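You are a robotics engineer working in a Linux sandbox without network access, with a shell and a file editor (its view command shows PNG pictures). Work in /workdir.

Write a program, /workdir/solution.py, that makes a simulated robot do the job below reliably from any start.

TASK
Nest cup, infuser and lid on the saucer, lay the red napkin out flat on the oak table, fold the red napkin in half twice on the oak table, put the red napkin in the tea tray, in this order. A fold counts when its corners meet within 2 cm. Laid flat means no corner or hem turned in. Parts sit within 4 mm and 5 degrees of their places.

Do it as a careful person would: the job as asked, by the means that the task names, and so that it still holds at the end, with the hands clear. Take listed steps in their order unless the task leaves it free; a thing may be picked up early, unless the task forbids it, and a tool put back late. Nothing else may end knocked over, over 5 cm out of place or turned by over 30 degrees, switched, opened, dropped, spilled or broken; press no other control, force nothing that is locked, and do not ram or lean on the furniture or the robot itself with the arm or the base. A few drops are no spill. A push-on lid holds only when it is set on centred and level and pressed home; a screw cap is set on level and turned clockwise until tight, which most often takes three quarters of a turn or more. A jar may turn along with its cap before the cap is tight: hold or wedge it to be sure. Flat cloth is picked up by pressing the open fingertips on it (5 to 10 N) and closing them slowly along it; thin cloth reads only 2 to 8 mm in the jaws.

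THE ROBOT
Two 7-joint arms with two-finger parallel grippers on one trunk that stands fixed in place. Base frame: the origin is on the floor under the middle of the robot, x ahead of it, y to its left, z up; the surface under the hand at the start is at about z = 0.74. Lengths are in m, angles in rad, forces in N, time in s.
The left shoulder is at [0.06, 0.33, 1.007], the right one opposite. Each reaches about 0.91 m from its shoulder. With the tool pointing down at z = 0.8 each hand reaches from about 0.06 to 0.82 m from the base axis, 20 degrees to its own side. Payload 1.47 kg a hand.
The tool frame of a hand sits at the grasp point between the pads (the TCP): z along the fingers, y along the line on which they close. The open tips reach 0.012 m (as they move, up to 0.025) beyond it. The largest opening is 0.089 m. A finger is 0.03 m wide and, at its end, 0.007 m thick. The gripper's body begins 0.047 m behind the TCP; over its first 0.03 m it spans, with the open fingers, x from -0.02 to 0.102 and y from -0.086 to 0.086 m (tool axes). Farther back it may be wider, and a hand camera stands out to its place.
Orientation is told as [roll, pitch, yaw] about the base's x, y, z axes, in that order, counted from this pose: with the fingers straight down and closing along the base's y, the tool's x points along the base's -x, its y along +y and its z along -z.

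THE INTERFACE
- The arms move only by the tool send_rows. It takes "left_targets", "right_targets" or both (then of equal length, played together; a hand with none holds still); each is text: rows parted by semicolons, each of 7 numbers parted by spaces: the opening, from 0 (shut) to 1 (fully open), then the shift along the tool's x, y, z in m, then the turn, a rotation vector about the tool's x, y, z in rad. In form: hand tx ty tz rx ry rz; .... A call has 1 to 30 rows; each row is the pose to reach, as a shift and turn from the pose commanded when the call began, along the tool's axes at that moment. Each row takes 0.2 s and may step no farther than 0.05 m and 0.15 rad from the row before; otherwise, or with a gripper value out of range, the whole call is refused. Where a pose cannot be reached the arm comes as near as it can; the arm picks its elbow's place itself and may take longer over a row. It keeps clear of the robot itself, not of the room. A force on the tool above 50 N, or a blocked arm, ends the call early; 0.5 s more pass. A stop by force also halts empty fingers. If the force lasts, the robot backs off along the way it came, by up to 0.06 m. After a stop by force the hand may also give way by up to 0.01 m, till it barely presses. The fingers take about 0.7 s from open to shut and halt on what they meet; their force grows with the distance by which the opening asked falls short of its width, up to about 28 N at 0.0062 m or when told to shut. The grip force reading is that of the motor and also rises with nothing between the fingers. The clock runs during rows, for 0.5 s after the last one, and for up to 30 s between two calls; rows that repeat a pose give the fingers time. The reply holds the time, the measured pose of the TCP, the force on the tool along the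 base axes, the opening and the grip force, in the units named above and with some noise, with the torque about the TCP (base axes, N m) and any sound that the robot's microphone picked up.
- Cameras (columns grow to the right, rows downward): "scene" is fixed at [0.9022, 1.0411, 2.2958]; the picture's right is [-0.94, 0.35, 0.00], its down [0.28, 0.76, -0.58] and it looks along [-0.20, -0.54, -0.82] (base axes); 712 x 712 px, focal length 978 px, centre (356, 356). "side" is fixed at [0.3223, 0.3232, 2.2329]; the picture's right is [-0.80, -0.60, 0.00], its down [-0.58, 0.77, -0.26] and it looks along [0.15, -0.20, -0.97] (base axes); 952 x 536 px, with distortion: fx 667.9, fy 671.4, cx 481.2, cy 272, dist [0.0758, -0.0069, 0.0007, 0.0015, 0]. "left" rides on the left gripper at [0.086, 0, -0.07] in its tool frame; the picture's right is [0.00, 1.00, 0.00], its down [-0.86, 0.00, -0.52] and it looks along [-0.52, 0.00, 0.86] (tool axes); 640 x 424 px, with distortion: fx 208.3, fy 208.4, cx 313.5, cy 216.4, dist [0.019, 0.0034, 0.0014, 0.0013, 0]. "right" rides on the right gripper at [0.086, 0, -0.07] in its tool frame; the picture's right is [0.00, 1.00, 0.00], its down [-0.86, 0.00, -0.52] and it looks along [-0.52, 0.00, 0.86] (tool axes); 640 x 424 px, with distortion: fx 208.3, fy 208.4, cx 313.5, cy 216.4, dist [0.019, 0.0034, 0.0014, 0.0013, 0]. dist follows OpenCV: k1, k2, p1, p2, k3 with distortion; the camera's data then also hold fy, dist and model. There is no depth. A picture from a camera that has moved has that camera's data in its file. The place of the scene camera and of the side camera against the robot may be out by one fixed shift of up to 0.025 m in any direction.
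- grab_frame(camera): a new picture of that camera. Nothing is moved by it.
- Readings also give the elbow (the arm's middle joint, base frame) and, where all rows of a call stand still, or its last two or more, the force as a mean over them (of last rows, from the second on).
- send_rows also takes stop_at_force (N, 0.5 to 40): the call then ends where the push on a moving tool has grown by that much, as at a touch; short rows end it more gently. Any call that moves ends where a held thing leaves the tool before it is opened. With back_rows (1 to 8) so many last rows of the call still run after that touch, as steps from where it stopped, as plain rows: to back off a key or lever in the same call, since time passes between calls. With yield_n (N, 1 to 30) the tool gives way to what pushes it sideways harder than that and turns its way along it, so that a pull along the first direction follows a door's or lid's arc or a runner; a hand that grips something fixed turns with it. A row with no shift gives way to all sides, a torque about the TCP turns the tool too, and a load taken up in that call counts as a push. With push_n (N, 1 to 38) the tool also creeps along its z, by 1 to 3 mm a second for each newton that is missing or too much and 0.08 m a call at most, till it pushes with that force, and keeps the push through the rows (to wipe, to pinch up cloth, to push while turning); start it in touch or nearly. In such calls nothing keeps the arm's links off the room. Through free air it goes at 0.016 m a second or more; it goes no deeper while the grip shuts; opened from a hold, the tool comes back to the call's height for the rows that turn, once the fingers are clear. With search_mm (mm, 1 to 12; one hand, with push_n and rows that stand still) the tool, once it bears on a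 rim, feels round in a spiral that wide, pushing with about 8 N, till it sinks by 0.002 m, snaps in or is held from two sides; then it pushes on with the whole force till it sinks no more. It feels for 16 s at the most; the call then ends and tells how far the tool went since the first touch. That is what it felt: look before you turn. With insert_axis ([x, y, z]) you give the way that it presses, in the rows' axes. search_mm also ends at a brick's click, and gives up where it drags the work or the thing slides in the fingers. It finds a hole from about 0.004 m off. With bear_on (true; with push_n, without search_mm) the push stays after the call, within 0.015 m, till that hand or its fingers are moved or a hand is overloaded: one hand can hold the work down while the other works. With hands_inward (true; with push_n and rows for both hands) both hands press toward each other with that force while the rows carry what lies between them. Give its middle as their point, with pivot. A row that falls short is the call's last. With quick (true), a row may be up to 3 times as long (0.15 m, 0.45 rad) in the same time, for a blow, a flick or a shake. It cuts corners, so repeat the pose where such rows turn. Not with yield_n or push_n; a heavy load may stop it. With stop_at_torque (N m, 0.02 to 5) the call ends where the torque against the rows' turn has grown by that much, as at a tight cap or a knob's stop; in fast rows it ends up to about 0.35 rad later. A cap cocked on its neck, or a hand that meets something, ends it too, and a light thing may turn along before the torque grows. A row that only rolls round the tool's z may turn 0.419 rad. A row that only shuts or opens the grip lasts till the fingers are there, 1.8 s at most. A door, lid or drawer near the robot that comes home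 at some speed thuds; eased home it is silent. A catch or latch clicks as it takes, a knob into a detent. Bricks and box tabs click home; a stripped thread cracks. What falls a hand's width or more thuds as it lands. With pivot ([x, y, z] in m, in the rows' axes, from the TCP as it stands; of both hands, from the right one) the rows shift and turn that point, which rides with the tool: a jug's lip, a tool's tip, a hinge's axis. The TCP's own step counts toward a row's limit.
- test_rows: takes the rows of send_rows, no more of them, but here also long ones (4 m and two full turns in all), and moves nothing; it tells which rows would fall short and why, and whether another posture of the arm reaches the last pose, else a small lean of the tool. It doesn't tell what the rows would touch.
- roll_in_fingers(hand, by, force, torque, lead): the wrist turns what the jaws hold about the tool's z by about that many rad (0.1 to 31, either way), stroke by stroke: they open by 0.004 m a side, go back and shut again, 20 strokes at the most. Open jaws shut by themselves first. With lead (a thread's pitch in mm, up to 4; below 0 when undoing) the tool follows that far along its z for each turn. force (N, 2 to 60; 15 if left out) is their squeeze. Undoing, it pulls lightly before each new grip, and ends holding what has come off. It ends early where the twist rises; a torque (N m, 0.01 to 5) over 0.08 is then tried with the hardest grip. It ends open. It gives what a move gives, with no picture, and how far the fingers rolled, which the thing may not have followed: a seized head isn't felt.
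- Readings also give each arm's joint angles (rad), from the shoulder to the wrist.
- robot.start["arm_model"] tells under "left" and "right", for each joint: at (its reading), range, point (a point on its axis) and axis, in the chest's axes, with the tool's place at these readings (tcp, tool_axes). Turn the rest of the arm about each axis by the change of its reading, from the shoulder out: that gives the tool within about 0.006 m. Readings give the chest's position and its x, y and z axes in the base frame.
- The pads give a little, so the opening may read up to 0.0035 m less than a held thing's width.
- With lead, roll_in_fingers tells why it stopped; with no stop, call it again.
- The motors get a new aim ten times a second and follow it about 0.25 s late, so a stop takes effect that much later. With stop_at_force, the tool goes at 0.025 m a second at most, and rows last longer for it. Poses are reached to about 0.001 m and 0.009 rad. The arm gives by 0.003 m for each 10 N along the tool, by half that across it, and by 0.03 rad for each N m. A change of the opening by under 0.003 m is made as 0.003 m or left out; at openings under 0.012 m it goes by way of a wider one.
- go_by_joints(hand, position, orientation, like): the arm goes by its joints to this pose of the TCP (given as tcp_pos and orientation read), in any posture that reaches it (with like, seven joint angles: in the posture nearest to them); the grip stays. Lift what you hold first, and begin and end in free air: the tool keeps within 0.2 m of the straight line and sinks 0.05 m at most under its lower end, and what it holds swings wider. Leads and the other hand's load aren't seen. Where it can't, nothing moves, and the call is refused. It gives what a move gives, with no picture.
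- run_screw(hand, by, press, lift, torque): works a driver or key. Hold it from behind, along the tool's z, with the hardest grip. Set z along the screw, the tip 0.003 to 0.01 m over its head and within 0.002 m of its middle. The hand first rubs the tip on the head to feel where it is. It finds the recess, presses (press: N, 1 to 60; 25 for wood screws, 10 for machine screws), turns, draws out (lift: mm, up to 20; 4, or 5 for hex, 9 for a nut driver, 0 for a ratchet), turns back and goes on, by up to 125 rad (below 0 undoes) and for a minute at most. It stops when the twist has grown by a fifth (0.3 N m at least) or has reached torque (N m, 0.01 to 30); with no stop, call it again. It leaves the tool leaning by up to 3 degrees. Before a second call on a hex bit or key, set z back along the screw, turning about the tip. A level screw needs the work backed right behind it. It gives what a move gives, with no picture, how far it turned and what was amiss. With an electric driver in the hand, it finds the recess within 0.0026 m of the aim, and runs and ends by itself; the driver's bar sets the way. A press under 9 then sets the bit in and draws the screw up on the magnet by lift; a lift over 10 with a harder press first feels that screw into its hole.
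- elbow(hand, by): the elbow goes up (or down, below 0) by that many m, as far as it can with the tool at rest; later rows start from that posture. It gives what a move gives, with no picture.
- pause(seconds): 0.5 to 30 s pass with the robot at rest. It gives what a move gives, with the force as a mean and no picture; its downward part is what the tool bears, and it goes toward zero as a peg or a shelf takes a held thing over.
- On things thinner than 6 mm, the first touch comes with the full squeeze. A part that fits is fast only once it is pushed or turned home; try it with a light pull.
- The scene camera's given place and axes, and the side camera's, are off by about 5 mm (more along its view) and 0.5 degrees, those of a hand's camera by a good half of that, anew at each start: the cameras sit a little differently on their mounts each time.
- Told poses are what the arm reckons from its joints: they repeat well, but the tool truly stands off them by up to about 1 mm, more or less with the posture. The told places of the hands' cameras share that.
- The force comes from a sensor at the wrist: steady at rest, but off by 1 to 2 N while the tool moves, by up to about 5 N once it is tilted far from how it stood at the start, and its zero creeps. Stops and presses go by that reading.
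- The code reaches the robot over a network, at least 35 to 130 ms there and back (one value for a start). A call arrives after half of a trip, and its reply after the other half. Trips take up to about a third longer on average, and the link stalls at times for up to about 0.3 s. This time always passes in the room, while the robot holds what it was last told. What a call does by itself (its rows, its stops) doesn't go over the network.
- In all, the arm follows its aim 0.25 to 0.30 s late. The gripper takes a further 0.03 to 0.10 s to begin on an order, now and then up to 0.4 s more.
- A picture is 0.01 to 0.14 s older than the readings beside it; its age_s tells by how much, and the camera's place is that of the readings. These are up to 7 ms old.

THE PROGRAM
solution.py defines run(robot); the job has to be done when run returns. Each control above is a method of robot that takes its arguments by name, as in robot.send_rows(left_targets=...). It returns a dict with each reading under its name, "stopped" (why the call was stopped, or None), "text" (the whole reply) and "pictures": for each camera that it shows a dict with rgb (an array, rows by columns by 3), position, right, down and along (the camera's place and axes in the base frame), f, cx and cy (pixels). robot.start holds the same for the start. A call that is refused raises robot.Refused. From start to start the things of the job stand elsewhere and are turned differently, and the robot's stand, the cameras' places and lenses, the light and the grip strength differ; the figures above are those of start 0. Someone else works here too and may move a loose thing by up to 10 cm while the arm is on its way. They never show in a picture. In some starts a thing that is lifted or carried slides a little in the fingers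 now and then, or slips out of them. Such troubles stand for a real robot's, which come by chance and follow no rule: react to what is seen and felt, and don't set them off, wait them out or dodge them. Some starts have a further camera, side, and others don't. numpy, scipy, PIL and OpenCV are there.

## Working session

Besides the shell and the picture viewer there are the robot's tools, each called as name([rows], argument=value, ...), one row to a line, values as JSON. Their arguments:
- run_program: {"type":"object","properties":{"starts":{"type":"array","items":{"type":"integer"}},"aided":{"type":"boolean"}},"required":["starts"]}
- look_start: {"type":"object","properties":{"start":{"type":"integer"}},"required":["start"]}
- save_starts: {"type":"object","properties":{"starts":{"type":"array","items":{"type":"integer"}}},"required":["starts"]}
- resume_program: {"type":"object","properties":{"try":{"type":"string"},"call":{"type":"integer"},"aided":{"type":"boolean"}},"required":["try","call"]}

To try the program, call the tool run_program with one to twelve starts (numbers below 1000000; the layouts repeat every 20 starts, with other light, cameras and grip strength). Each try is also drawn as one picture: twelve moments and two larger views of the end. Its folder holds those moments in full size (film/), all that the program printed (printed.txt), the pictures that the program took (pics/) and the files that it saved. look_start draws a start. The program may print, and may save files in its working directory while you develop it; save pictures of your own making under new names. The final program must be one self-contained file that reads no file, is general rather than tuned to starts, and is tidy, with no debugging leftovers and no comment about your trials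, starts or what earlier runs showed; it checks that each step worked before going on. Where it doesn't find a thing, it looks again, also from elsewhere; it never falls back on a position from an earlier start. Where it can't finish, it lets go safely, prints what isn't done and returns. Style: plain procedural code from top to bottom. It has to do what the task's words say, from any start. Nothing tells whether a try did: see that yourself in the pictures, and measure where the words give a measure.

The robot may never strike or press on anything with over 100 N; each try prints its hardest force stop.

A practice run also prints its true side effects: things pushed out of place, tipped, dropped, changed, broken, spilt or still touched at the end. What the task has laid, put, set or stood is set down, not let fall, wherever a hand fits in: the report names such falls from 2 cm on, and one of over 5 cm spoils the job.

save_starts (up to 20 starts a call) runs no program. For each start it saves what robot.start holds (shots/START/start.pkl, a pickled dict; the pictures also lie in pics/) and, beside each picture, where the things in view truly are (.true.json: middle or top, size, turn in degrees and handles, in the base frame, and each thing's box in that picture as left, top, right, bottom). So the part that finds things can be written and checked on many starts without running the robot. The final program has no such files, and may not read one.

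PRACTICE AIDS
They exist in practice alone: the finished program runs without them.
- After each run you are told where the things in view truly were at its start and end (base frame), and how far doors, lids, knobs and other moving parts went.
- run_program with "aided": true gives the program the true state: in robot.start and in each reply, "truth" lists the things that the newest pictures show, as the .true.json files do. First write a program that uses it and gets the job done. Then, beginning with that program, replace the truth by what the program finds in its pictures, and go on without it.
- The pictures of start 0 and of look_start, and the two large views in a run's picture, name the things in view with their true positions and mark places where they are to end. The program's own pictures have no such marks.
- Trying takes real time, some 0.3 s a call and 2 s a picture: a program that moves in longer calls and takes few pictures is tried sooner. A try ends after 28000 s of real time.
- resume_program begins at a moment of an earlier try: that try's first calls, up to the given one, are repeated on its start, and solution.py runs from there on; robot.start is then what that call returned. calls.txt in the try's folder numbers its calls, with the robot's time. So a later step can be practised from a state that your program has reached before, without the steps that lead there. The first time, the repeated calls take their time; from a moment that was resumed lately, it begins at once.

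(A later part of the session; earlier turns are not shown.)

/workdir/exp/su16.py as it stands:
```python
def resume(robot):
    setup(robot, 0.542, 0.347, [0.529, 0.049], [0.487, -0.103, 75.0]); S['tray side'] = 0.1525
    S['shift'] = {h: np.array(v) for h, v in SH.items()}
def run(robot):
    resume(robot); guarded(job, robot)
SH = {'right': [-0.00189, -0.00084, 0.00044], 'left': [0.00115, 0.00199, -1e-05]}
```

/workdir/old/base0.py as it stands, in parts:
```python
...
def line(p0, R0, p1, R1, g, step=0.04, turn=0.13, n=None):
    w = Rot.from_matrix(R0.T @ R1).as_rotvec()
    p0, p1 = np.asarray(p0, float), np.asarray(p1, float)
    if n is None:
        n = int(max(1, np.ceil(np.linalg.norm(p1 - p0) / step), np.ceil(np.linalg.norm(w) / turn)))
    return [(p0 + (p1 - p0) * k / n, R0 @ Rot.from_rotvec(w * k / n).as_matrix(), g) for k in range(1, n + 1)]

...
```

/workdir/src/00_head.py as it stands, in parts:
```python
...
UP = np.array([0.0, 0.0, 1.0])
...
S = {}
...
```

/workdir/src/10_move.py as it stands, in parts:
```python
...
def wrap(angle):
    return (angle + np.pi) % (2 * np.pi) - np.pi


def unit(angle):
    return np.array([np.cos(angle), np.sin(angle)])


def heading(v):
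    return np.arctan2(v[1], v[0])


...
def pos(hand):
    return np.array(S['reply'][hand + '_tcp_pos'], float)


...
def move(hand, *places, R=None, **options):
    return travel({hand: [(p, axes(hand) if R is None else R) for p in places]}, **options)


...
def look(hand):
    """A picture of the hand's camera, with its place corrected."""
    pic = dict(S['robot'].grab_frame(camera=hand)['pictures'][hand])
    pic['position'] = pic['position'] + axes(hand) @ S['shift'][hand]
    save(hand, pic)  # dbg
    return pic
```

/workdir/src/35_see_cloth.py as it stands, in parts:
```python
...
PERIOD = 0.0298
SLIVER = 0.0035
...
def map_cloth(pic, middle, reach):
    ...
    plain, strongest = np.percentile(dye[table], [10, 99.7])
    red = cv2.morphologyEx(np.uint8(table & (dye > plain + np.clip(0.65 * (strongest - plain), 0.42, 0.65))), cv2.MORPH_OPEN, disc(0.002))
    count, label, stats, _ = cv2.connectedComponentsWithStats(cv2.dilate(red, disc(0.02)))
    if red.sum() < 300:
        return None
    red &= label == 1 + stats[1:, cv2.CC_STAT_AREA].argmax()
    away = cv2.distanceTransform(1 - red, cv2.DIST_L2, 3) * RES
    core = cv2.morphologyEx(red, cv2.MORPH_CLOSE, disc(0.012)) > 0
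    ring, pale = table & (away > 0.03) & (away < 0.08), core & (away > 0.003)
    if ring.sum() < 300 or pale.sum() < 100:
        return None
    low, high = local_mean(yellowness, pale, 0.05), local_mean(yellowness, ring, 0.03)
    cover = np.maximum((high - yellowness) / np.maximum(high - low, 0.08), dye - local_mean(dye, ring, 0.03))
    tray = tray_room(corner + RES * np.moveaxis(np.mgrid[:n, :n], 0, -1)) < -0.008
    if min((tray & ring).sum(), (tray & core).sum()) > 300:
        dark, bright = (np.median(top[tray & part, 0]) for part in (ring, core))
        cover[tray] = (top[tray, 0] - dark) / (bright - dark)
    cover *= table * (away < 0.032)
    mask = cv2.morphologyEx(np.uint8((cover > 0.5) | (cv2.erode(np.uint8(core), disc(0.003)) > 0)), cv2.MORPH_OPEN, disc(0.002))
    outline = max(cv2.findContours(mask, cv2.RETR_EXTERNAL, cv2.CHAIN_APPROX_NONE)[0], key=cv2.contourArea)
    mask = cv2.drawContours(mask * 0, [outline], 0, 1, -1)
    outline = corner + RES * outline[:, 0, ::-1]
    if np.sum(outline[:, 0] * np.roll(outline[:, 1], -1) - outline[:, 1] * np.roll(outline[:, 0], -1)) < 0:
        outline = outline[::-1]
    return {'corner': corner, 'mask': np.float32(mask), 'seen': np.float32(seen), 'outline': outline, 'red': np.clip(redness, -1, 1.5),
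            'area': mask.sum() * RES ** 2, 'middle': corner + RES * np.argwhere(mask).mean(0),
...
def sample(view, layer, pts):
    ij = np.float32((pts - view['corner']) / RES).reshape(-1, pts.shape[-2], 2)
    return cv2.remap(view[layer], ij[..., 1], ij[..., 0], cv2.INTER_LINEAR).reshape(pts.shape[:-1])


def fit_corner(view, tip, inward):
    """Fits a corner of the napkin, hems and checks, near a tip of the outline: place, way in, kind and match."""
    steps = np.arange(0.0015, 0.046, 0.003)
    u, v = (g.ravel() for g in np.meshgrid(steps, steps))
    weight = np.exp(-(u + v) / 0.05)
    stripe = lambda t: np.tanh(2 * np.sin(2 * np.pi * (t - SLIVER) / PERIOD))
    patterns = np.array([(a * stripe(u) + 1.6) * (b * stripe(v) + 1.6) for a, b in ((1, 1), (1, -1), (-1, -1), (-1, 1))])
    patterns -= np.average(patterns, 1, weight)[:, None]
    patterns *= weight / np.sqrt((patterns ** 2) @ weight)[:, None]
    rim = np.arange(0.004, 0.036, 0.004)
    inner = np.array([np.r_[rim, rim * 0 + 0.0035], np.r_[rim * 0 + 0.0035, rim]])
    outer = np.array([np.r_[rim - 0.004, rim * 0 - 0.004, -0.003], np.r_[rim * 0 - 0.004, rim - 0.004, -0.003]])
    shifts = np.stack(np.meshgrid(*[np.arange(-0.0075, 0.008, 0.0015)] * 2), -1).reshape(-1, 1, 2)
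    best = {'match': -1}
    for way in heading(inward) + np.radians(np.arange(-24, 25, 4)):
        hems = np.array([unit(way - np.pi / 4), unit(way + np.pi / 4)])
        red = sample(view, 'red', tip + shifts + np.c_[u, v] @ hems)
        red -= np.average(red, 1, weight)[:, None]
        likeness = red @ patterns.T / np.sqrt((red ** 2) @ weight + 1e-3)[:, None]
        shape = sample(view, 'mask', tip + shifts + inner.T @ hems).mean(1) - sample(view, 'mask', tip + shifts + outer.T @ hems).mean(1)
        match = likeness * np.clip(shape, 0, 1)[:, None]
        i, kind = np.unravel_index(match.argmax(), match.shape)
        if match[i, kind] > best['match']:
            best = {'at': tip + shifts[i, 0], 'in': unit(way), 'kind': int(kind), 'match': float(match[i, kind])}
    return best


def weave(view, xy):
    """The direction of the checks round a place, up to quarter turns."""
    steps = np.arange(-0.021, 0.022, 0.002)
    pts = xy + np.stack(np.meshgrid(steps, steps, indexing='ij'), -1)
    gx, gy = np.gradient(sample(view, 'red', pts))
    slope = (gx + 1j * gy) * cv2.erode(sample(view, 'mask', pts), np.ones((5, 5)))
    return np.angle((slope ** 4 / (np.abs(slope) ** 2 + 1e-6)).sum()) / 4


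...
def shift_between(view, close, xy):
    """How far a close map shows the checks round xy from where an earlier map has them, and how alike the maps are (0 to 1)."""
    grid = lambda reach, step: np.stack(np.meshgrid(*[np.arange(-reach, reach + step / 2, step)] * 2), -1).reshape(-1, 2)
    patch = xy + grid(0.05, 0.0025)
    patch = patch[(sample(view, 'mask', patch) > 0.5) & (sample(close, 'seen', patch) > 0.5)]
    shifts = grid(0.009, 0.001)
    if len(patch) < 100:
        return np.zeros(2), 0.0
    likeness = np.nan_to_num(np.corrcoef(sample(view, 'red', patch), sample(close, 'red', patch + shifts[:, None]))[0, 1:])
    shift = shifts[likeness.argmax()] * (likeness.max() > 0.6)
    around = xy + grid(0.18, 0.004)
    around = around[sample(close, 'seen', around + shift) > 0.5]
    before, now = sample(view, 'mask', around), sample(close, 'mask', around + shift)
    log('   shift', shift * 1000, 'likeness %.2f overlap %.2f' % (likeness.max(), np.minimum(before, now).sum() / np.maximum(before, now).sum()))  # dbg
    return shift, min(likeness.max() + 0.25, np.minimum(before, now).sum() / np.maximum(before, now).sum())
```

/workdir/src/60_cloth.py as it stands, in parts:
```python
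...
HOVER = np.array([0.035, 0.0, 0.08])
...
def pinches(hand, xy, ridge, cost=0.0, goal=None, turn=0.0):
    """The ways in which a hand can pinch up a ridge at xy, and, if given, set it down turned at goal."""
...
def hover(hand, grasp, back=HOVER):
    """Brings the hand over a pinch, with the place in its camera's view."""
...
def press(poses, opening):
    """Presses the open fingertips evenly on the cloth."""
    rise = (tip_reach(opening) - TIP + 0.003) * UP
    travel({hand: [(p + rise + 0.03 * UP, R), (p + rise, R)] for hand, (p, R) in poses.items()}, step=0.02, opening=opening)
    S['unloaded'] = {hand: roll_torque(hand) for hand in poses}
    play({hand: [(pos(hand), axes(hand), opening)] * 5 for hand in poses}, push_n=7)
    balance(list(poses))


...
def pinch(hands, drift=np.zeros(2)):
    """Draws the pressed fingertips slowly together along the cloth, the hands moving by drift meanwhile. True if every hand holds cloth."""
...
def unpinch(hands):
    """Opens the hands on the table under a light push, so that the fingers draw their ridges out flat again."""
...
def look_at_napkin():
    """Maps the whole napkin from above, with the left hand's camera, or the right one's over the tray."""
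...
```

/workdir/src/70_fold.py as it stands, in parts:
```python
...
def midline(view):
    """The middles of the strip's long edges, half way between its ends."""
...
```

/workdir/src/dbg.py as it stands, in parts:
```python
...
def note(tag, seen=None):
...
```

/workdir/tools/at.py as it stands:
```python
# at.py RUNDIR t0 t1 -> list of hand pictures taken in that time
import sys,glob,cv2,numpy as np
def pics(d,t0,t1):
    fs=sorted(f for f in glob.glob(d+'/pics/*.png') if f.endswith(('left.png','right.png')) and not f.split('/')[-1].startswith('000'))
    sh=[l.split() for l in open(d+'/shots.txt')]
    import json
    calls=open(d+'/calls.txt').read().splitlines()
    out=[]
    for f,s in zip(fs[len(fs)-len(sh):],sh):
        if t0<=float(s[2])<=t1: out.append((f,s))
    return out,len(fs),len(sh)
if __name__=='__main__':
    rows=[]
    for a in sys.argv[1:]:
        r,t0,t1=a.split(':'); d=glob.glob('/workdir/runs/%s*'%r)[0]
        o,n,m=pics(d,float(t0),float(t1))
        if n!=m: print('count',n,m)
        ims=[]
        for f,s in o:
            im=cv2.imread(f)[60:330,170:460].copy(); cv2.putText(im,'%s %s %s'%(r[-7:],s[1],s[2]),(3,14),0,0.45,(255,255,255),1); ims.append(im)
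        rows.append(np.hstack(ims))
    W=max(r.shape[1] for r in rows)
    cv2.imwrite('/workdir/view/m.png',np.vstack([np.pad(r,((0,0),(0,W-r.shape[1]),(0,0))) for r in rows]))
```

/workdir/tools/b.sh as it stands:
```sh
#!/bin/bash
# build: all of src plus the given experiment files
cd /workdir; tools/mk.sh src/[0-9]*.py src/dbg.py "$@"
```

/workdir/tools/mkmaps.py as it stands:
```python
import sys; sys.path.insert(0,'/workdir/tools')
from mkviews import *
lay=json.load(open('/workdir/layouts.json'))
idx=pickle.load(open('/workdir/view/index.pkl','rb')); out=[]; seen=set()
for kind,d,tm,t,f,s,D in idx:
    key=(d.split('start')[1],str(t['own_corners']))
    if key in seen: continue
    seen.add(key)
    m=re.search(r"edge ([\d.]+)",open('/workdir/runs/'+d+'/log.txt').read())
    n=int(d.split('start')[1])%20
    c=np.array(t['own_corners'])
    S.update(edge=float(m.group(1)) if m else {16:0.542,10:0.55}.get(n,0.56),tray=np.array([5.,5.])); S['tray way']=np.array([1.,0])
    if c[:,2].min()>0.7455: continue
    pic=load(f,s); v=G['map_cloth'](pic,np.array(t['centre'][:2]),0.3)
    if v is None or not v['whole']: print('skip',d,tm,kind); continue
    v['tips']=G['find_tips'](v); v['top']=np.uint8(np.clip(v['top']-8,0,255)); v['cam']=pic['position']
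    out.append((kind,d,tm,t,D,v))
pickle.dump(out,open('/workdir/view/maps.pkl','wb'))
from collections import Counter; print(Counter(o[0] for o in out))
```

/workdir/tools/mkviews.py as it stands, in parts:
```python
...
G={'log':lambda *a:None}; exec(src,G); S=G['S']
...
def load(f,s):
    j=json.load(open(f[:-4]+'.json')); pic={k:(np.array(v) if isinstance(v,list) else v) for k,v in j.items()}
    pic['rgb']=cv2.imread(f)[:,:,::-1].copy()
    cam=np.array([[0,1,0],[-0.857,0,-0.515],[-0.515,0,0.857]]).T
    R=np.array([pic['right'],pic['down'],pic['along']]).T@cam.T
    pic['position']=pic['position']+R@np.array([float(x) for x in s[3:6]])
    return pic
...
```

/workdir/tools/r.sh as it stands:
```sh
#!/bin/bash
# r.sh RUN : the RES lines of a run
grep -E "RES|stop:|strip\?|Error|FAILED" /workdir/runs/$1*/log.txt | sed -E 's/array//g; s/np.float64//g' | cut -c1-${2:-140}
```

View /workdir/view/m.png

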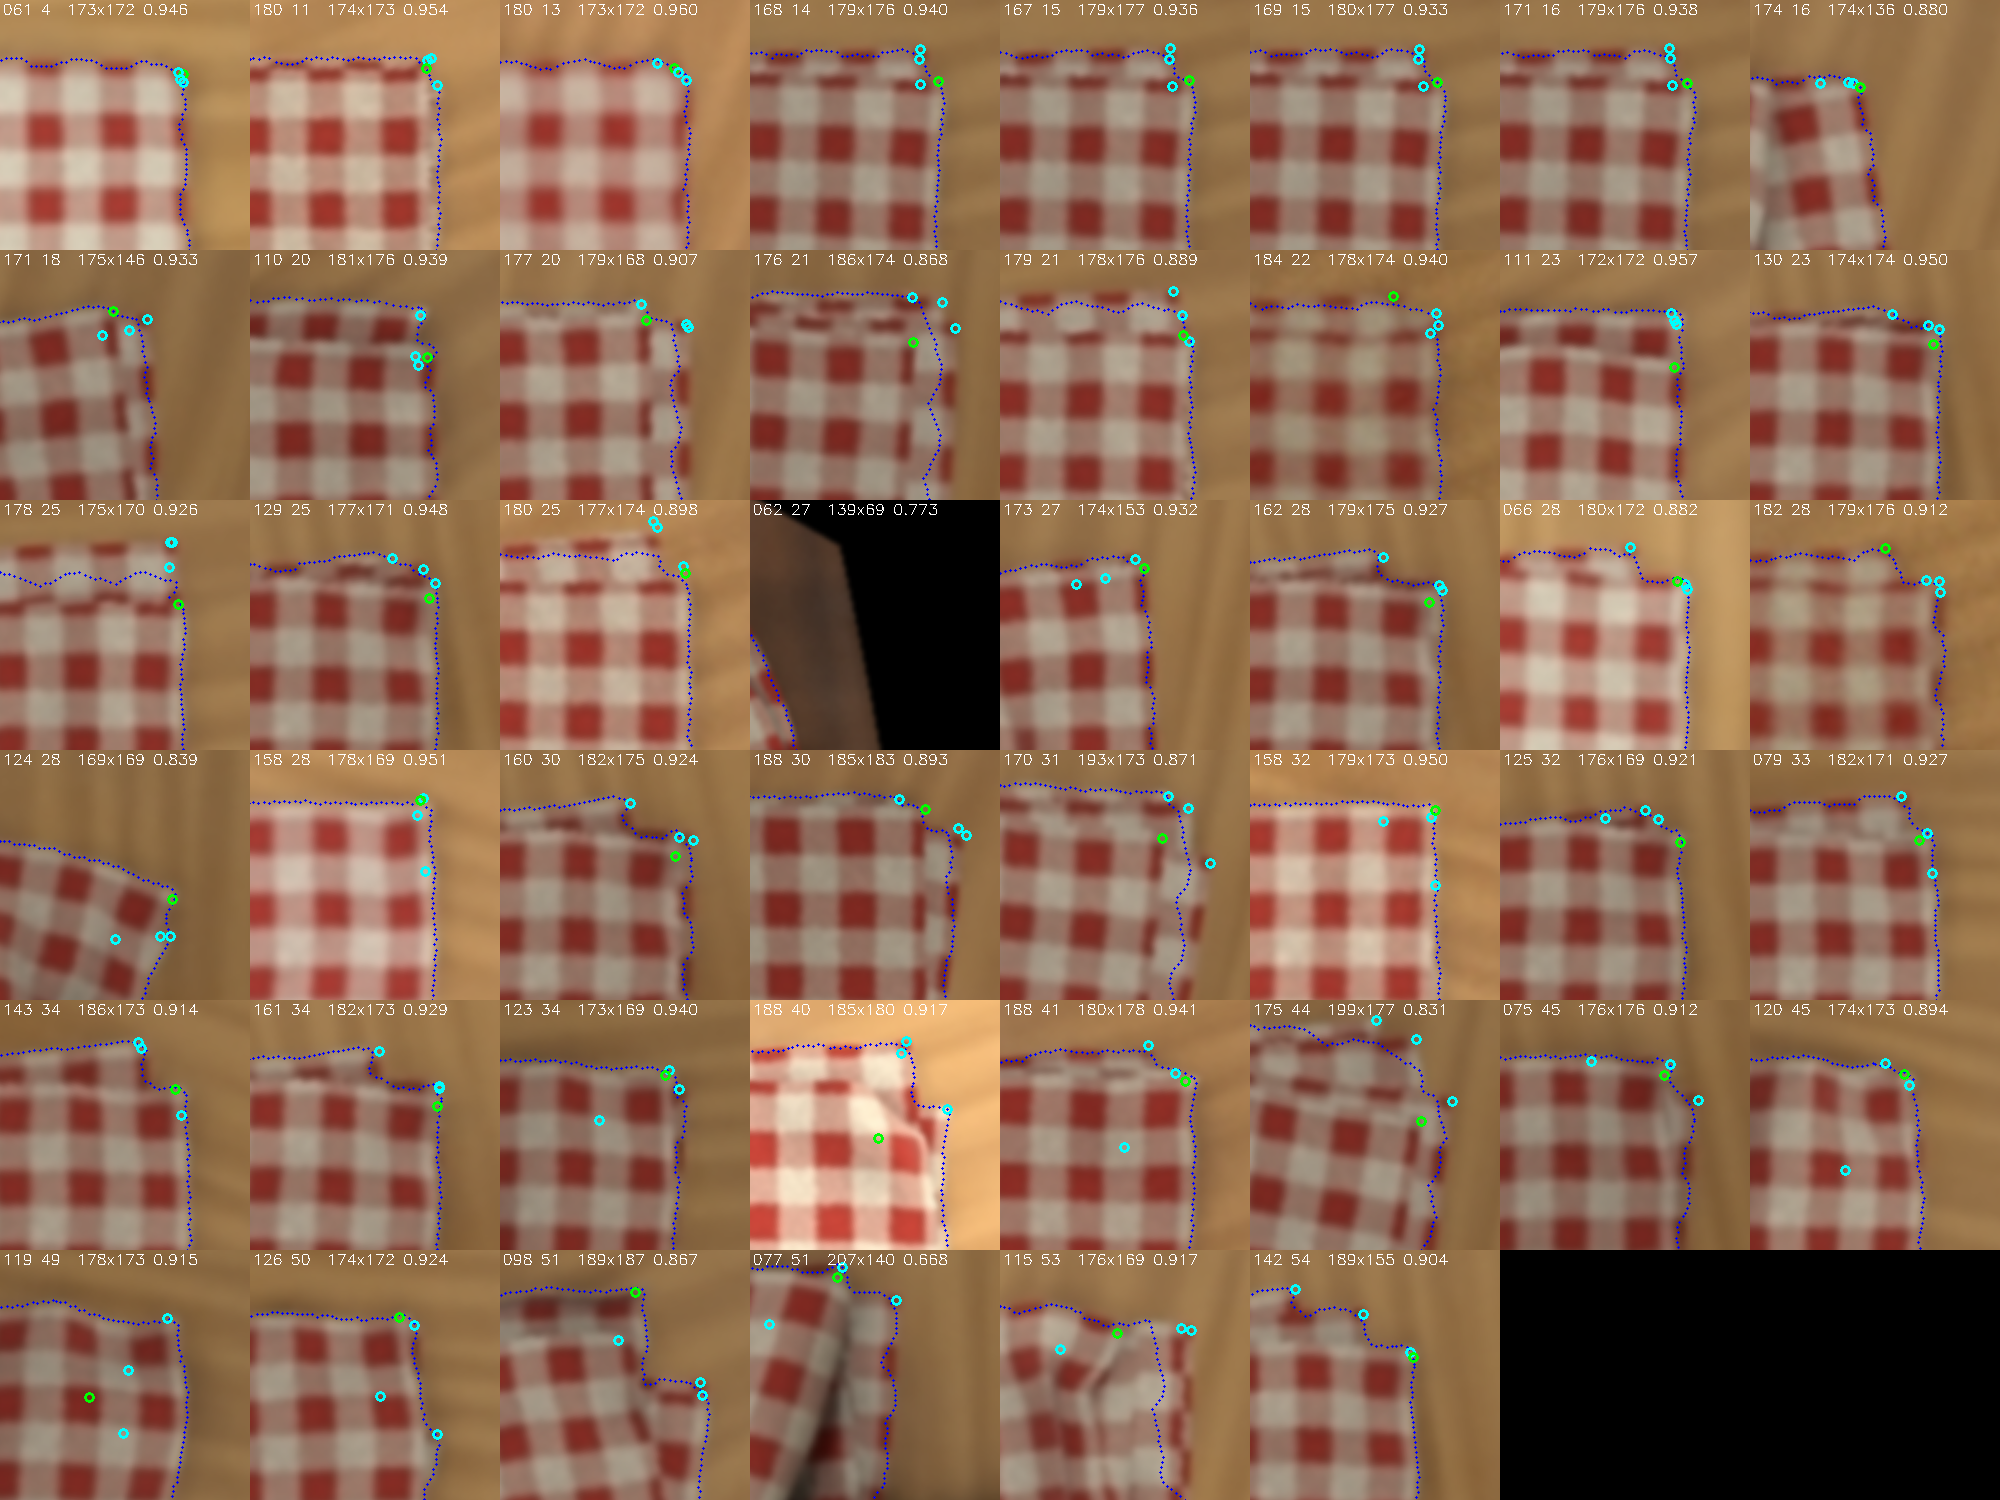

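```bash
cd /workdir; python - <<'E'
s=open('src/35_see_cloth.py').read()
s=s.replace("ring, pale = table & (away > 0.03) & (away < 0.08)","ring, pale = table & (away > 0.038) & (away < 0.085)")
s=s.replace("cover *= table * (away < 0.032)","cover *= table * (away < 0.044)")
a=s.index("def fit_corner"); b=s.index("def weave")
new='''def corner_likeness(view, places, hems):
    """How like each of the four kinds of corner the checks are, for corners at these places with these hems."""
    steps = np.arange(0.0015, 0.046, 0.003)
    u, v = (g.ravel() for g in np.meshgrid(steps, steps))
    weight = np.exp(-(u + v) / 0.05)
    stripe = lambda t: np.tanh(2 * np.sin(2 * np.pi * (t - SLIVER) / PERIOD))
    patterns = np.array([(a * stripe(u) + 1.6) * (b * stripe(v) + 1.6) for a, b in ((1, 1), (1, -1), (-1, -1), (-1, 1))])
    patterns -= np.average(patterns, 1, weight)[:, None]
    patterns *= weight / np.sqrt((patterns ** 2) @ weight)[:, None]
    red = sample(view, 'red', places[:, None] + np.c_[u, v] @ hems)
    red -= np.average(red, 1, weight)[:, None]
    return red @ patterns.T / np.sqrt((red ** 2) @ weight + 1e-3)[:, None]


def grid(reach, step):
    return np.stack(np.meshgrid(*[np.arange(-reach, reach + step / 2, step)] * 2), -1).reshape(-1, 2)


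def fit_corner(view, tip, inward):
    """Fits a corner of the napkin, hems and checks, near a tip of the outline: place, way in, kind and match."""
    rim = np.arange(0.004, 0.036, 0.004)
    inner = np.array([np.r_[rim, rim * 0 + 0.0035], np.r_[rim * 0 + 0.0035, rim]])
    outer = np.array([np.r_[rim - 0.004, rim * 0 - 0.004, -0.003], np.r_[rim * 0 - 0.004, rim - 0.004, -0.003]])
    places = tip + grid(0.0075, 0.0015)
    best = {'match': -1}
    for way in heading(inward) + np.radians(np.arange(-24, 25, 4)):
        hems = np.array([unit(way - np.pi / 4), unit(way + np.pi / 4)])
        inside, outside = (sample(view, 'mask', places[:, None] + band.T @ hems).mean(1) for band in (inner, outer))
        match = corner_likeness(view, places, hems) * np.clip(inside - outside, 0, 1)[:, None]
        i, kind = np.unravel_index(match.argmax(), match.shape)
        if match[i, kind] > best['match']:
            best = {'at': places[i], 'in': unit(way), 'kind': int(kind), 'match': float(match[i, kind])}
    return best


def top_corner(view, outward):
    """The corner of the topmost layer that points this way, told by its checks: its place, its hems and its likeness."""
    tip = view['outline'][(view['outline'] @ outward).argmax()]
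    way = weave(view, tip - 0.05 * outward)
    way += np.pi / 2 * round(wrap(heading(-outward) - np.pi / 4 - way) / (np.pi / 2))
    fits = []
    for turn in way + np.radians(np.arange(-6, 7, 3)):
        hems = np.array([unit(turn), unit(turn + np.pi / 2)])
        places = tip + (grid(0.018, 0.001) + 0.006) @ hems
        places = places[sample(view, 'mask', (places + 0.003 * hems.sum(0))[None])[0] > 0.5]
        fits += [(place, hems, alike) for place, alike in zip(places, corner_likeness(view, places, hems).max(1))]
    return max(fits, key=lambda fit: fit[2] + S.get('pull', 5) * fit[0] @ outward)


'''
s=s[:a]+new+s[b:]
s=s.replace("""    grid = lambda reach, step: np.stack(np.meshgrid(*[np.arange(-reach, reach + step / 2, step)] * 2), -1).reshape(-1, 2)
""","")
open('src/35_see_cloth.py','w').write(s)
E
python tools/mkmaps.py 2>&1 | tail -1
cat > tools/pk.py <<'E'
import sys; sys.path.insert(0,'/workdir/tools')
from mkviews import *
M=pickle.load(open('/workdir/view/maps.pkl','rb')); ims=[]; unit=G['unit']; heading=G['heading']
want=sys.argv[1]
for kind,d,tm,t,D,v in sorted(M,key=lambda m:m[4][-1 if want=='packet' else 1]):
  if kind!=want: continue
  C=np.array(t['own_corners']); mid,al,size=G['oblong'](v)
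  if size[1]<0.15: continue
  groups=[C] if want=='packet' else [C[(C[:,:2]-mid)@al*s>0] for s in (1,-1)]
  for C in groups:
    c=C[:,:2]; mid,al,size=G['oblong'](v)
    q=c.mean(0)-mid; ac=al[::-1]*[-1,1]; al=al*np.sign(q@al); ac=ac*np.sign(q@ac)
    o=mid+al*(0.085 if want=='packet' else 0.167)+ac*0.085
    g=np.arange(-0.06,0.025,0.0004); P=o+g[::-1,None,None]*al+g[None,:,None]*ac
    ij=np.float32((P-v['corner'])/0.001); im=cv2.remap(v['top'],ij[...,1],ij[...,0],cv2.INTER_CUBIC)[:,:,::-1].copy()
    px=lambda p:(int(((p-o)@ac+0.06)/0.0004),int(len(g)-1-((p-o)@al+0.06)/0.0004))
    for p in v['outline'][::2]: cv2.circle(im,px(p),1,(255,0,0),-1)
    z=C[:,2]
    for p,k in zip(c,np.argsort(np.argsort(z))): cv2.circle(im,px(p),4,(0,255,0) if k==len(c)-1 else (255,255,0),2)
    out=(al+ac)/2**.5
    T,hems,alike=G['top_corner'](v,out)
    sup=[v['outline'][(v['outline']@unit(heading(-hems.sum(0))+a)).argmax()] for a in (-0.4,0,0.4)]
    pts=np.array([T]+sup); spread=np.linalg.norm(pts[:,None]-pts,axis=-1).max()
    for h in hems: cv2.line(im,px(T),px(T+0.02*h),(0,0,0),1)
    for p in sup: cv2.drawMarker(im,px(p),(0,0,255),cv2.MARKER_CROSS,8,1)
    rel=(v['outline']-T)@hems.T
    W=[np.median(rel[(abs(rel[:,1-k]-0.04)<0.02)&(rel[:,k]>0.1),k]) for k in (0,1)]
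    true=np.linalg.norm(C[:,None]-C,axis=-1).max()
    cv2.putText(im,'%s T%d v%d L%.2f'%(d[:3],true*1000,spread*1000,alike),(2,14),0,0.55,(255,255,255),2)
    cv2.putText(im,'W %.0f %.0f f%.3f'%(*(np.sort(W)*1000),v['area']/size.prod()),(2,205),0,0.55,(0,0,0),2); ims.append(im)
while len(ims)%10: ims.append(ims[0]*0)
cv2.imwrite('/workdir/view/m.png',np.vstack([np.hstack(ims[i:i+10]) for i in range(0,len(ims),10)]))
E
time python tools/pk.py packet
```

```text
Counter({'flat': 106, 'packet': 46, 'strip': 29})
numpy/_core/fromnumeric.py:3860: RuntimeWarning: Mean of empty slice.
  return _methods._mean(a, axis=axis, dtype=dtype,
numpy/_core/_methods.py:144: RuntimeWarning: invalid value encountered in scalar divide
  ret = ret.dtype.type(ret / rcount)

real	0m2.380s
user	0m3.712s
sys	0m0.563s
```

View /workdir/view/m.png

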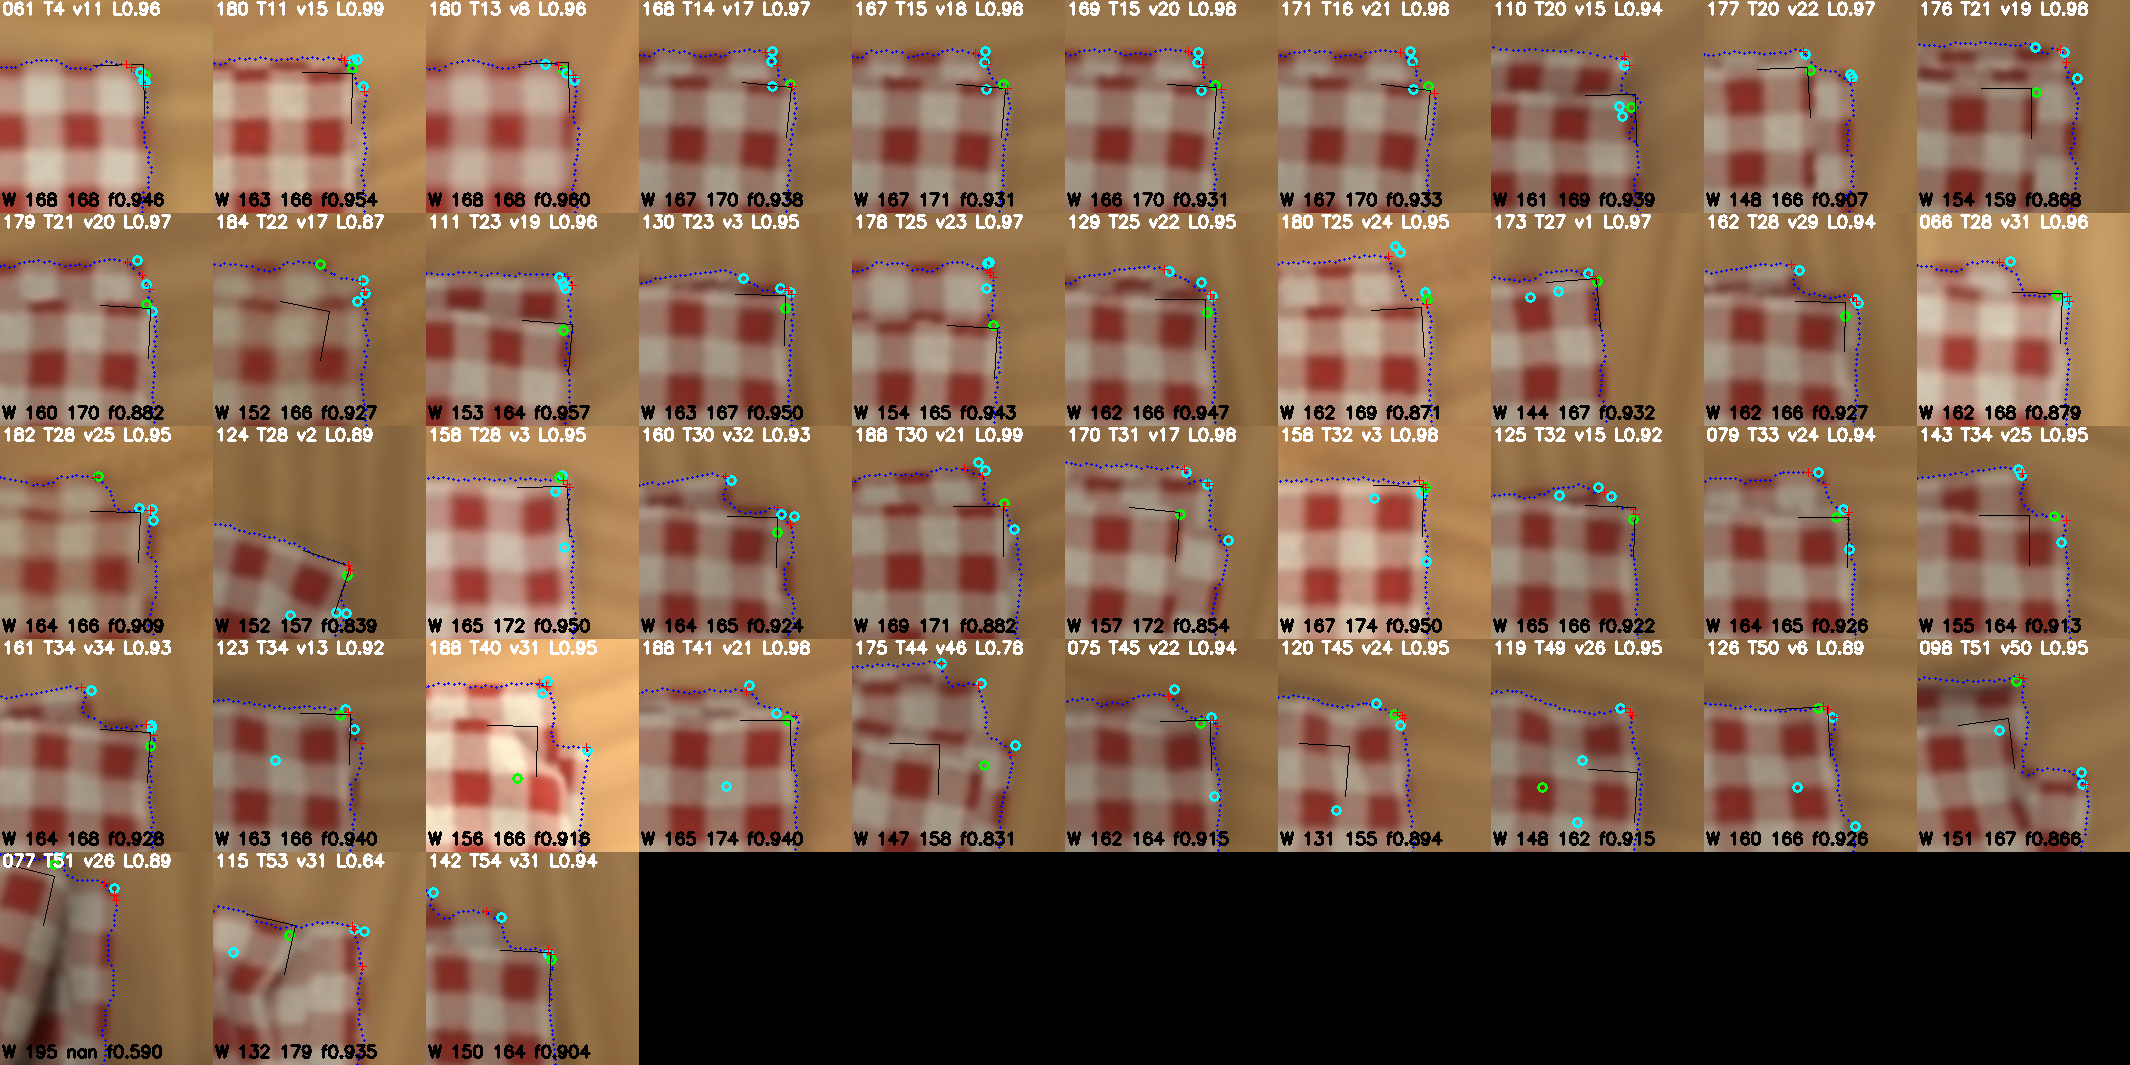

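```bash
cd /workdir; python tools/pk.py strip 2>/dev/null
```

```text
(no output)
```

View /workdir/view/m.png

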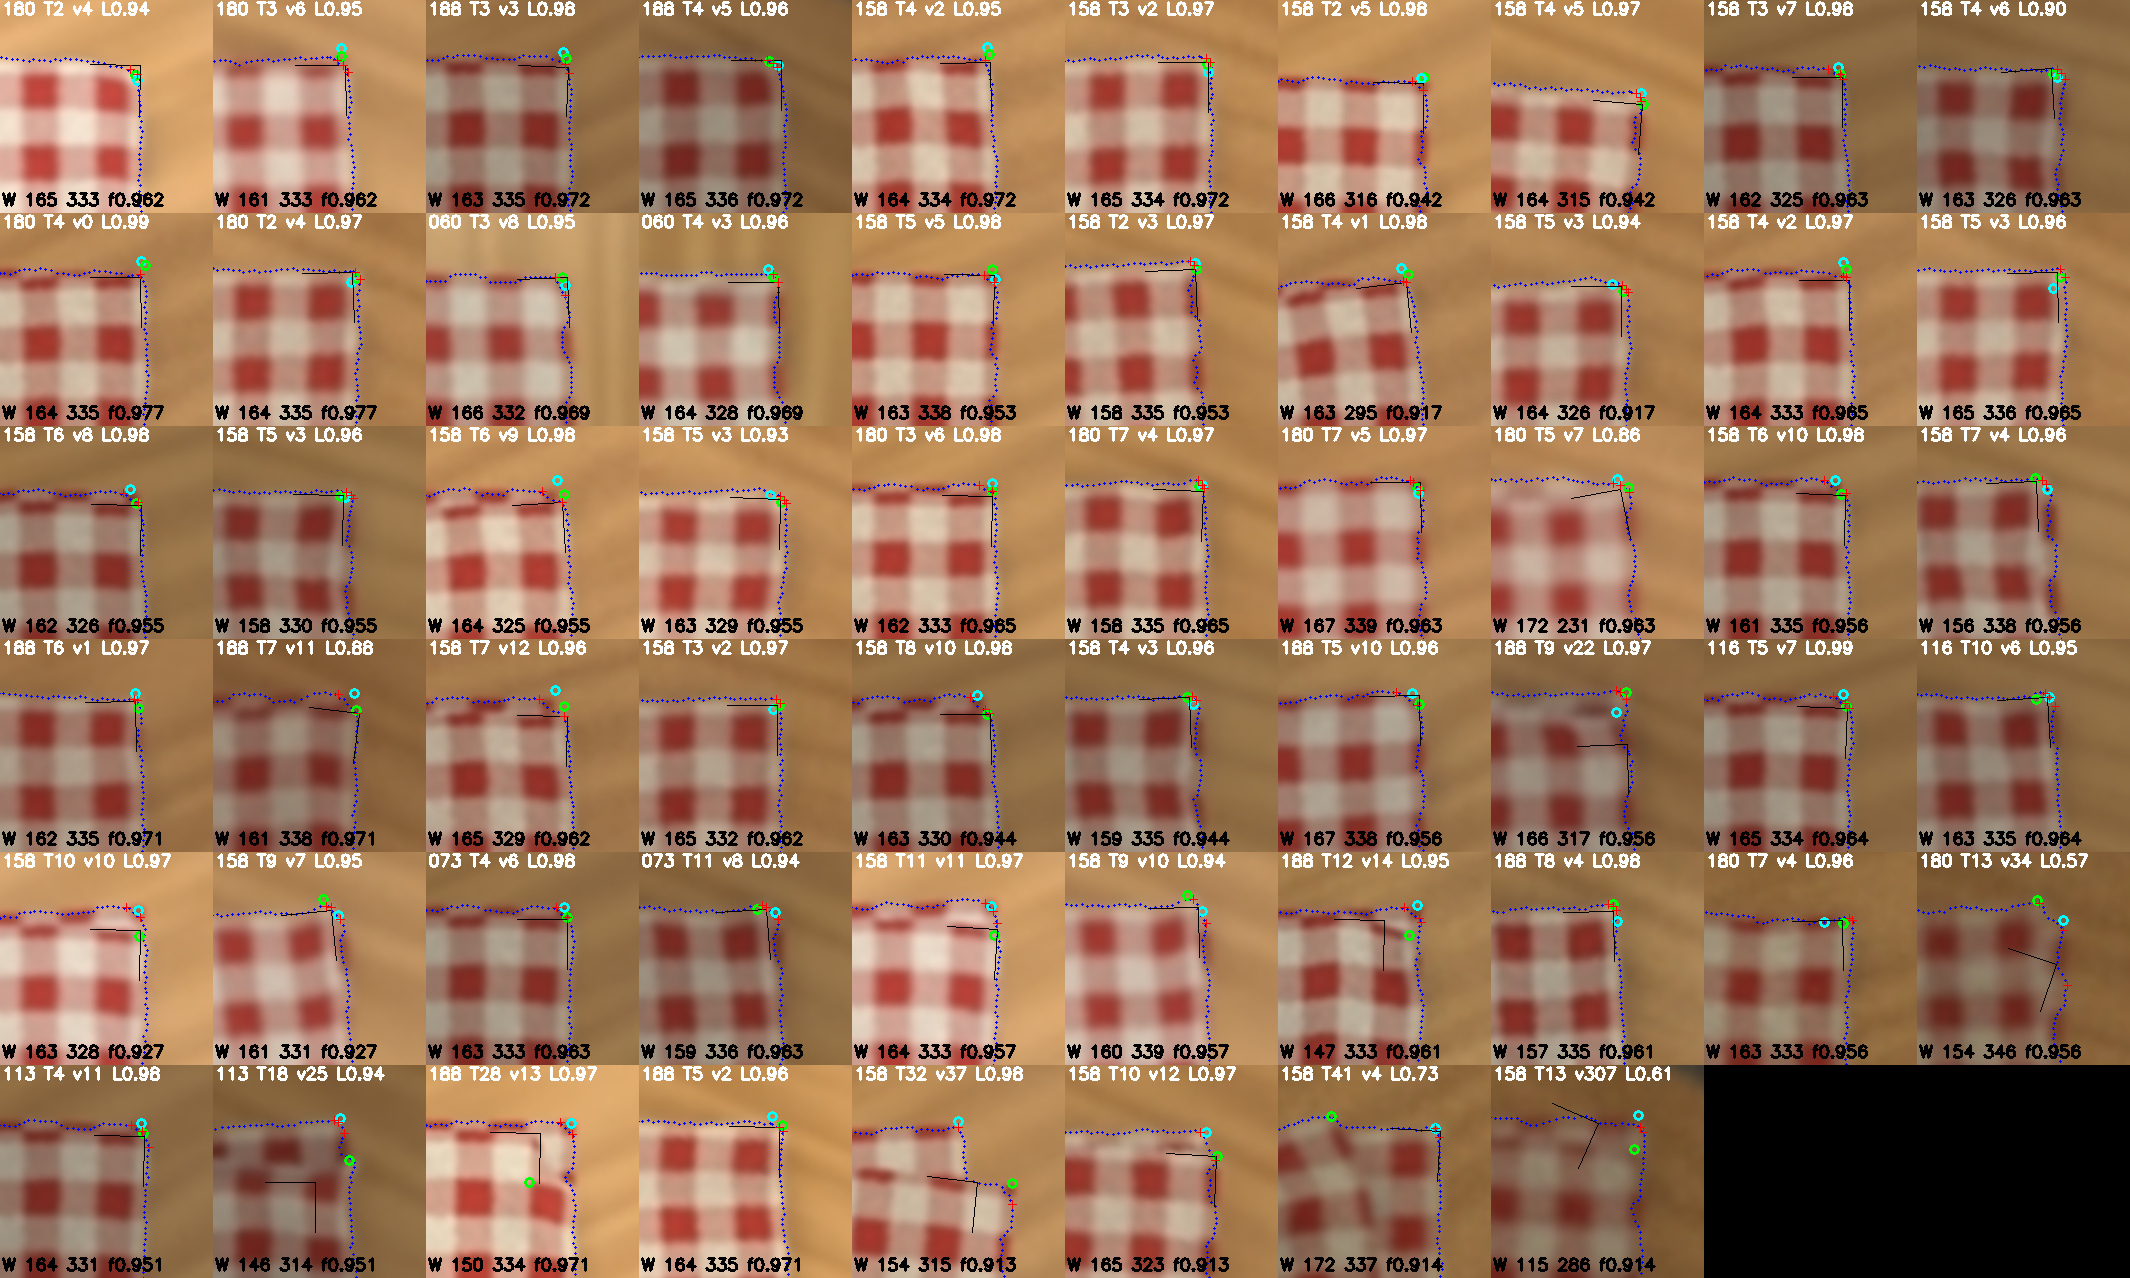

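```bash
cd /workdir; sed -i "s/push_n=7)/push_n=S.get('push', 7))/" src/60_cloth.py; grep -c "S.get('push'" src/60_cloth.py
cat > exp/q4.py <<'E'
def job(robot):
    S['napkin'] = np.array([0.48, S['lane']])
    for a, op, N in [(-0.133, 0.4, 3), (0.133, 0.27, 7), (-0.06, 0.4, 7), (0.06, 0.3, 3)]:
        view = look_at_napkin(); edges = midline(view)
        across = unit(heading(edges['left'] - edges['right'])); along = across[::-1] * [1, -1]
        S['frame'] = (edges['left'] + edges['right']) / 2, along, across; note('start')
        spot = edges['left'] - 0.013 * across + a * along
        grasp = min([w for w in pinches('left', spot, across) if unit(w['yaw']) @ across < 0], key=lambda w: w['cost'])
        S['push'] = N
        hover(('left'), grasp, HOVER * UP)
        press({'left': grasp['pose']}, op); f = S['reply']['left_wrist_force']; pinch(['left'])
        move('left', pos('left') + 0.04 * UP, step=0.02); look('left')
        note('lift %s %s %s %s' % (a, op, N, f))
        S['held'] = {'left': dict(opening=op)}
        unpinch(['left'])
E
tools/b.sh exp/su16.py exp/q4.py
```

```text
3
built
```

resume_program(try="116_start16", call=122, aided=true)

```text
start 16: the program ran to its end; ended at 334 s after 72 calls; force stops 0; side effects: none; picture: runs/198_start16/film.png
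truly, at the start (base frame, m): green cup middle [0.439, -0.069, 0.783], turned 75.0 degrees; steel infuser middle [0.545, -0.098, 0.777], turned 75.0 degrees; green lid middle [0.466, -0.18, 0.761], turned 75.0 degrees; red napkin middle [0.625, 0.385, 0.756], its own corners [[0.659, 0.438, 0.74], [0.722, 0.393, 0.747], [0.698, 0.253, 0.741], [0.494, 0.433, 0.741]], 34% lying open; oak table top [0.624, -0.085, 0.74], turned 90.0 degrees; tea tray top [0.487, -0.103, 0.746], turned -105.0 degrees; tea tray middle [0.487, -0.103, 0.751], turned -105.0 degrees; saucer middle [0.529, 0.049, 0.752], turned 75.0 degrees
truly, at the end (base frame, m): green cup middle [0.439, -0.069, 0.783], turned 75.0 degrees; steel infuser middle [0.545, -0.098, 0.777], turned 75.0 degrees; green lid middle [0.466, -0.18, 0.761], turned 75.0 degrees; red napkin middle [0.463, 0.32, 0.743], its own corners [[0.612, 0.436, 0.741], [0.291, 0.35, 0.741], [0.308, 0.359, 0.745], [0.555, 0.458, 0.741]], 51% lying open; oak table top [0.624, -0.085, 0.74], turned 90.0 degrees; tea tray top [0.487, -0.103, 0.746], turned -105.0 degrees; saucer middle [0.529, 0.049, 0.752], turned 75.0 degrees; tea tray middle [0.487, -0.103, 0.751], turned -105.0 degrees
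```

```bash
cd /workdir; tools/r.sh 198 170; python tools/at.py 198:0:9999
```

```text
 206.1    4 RES start a [-169 -168  164  169] s [76 71 82 80] z [ 1 10  1  1] max 338 tip [-63  61] 0.0424 0.0421
 225.8   48 RES lift -0.133 0.4 3 [-1.0, 0.5, 3.0] a [-171 -146  144  160] s [86 74 91 83] z [ 1 41  2  1] max 330 tip [-133   69] 0.0021 0.0421
 242.6   84 RES start a [-166 -156  167  151] s [79 72 82 90] z [1 6 1 2] max 333 tip [-55  10] 0.0424 0.0421
 265.6  124 RES lift 0.133 0.27 7 [-0.2, -0.1, 6.6] a [-166 -156  164  150] s [79 73 84 91] z [1 6 1 2] max 331 tip [133  70] 0.0 0.0421
 277.1  140 RES start a [-165 -155  167  151] s [81 75 82 89] z [1 6 1 2] max 332 tip [-60  17] 0.0307 0.0421
 292.8  170 RES lift -0.06 0.4 7 [-1.2, 1.1, 7.5] a [-161 -135  166  116] s [ 83  91  82 116] z [1 5 1 1] max 327 tip [-60  70] 0.0021 0.0421
 309.6  205 RES start a [-154 -135  130  178] s [ 88  90 100  59] z [1 6 1 1] max 333 tip [-37   6] 0.0424 0.0421
 325.6  229 RES lift 0.06 0.3 3 [0.3, 0.5, 3.0] a [-143 -123  142  187] s [96 98 96 54] z [1 5 1 1] max 332 tip [61 71] 0.0 0.0421
```

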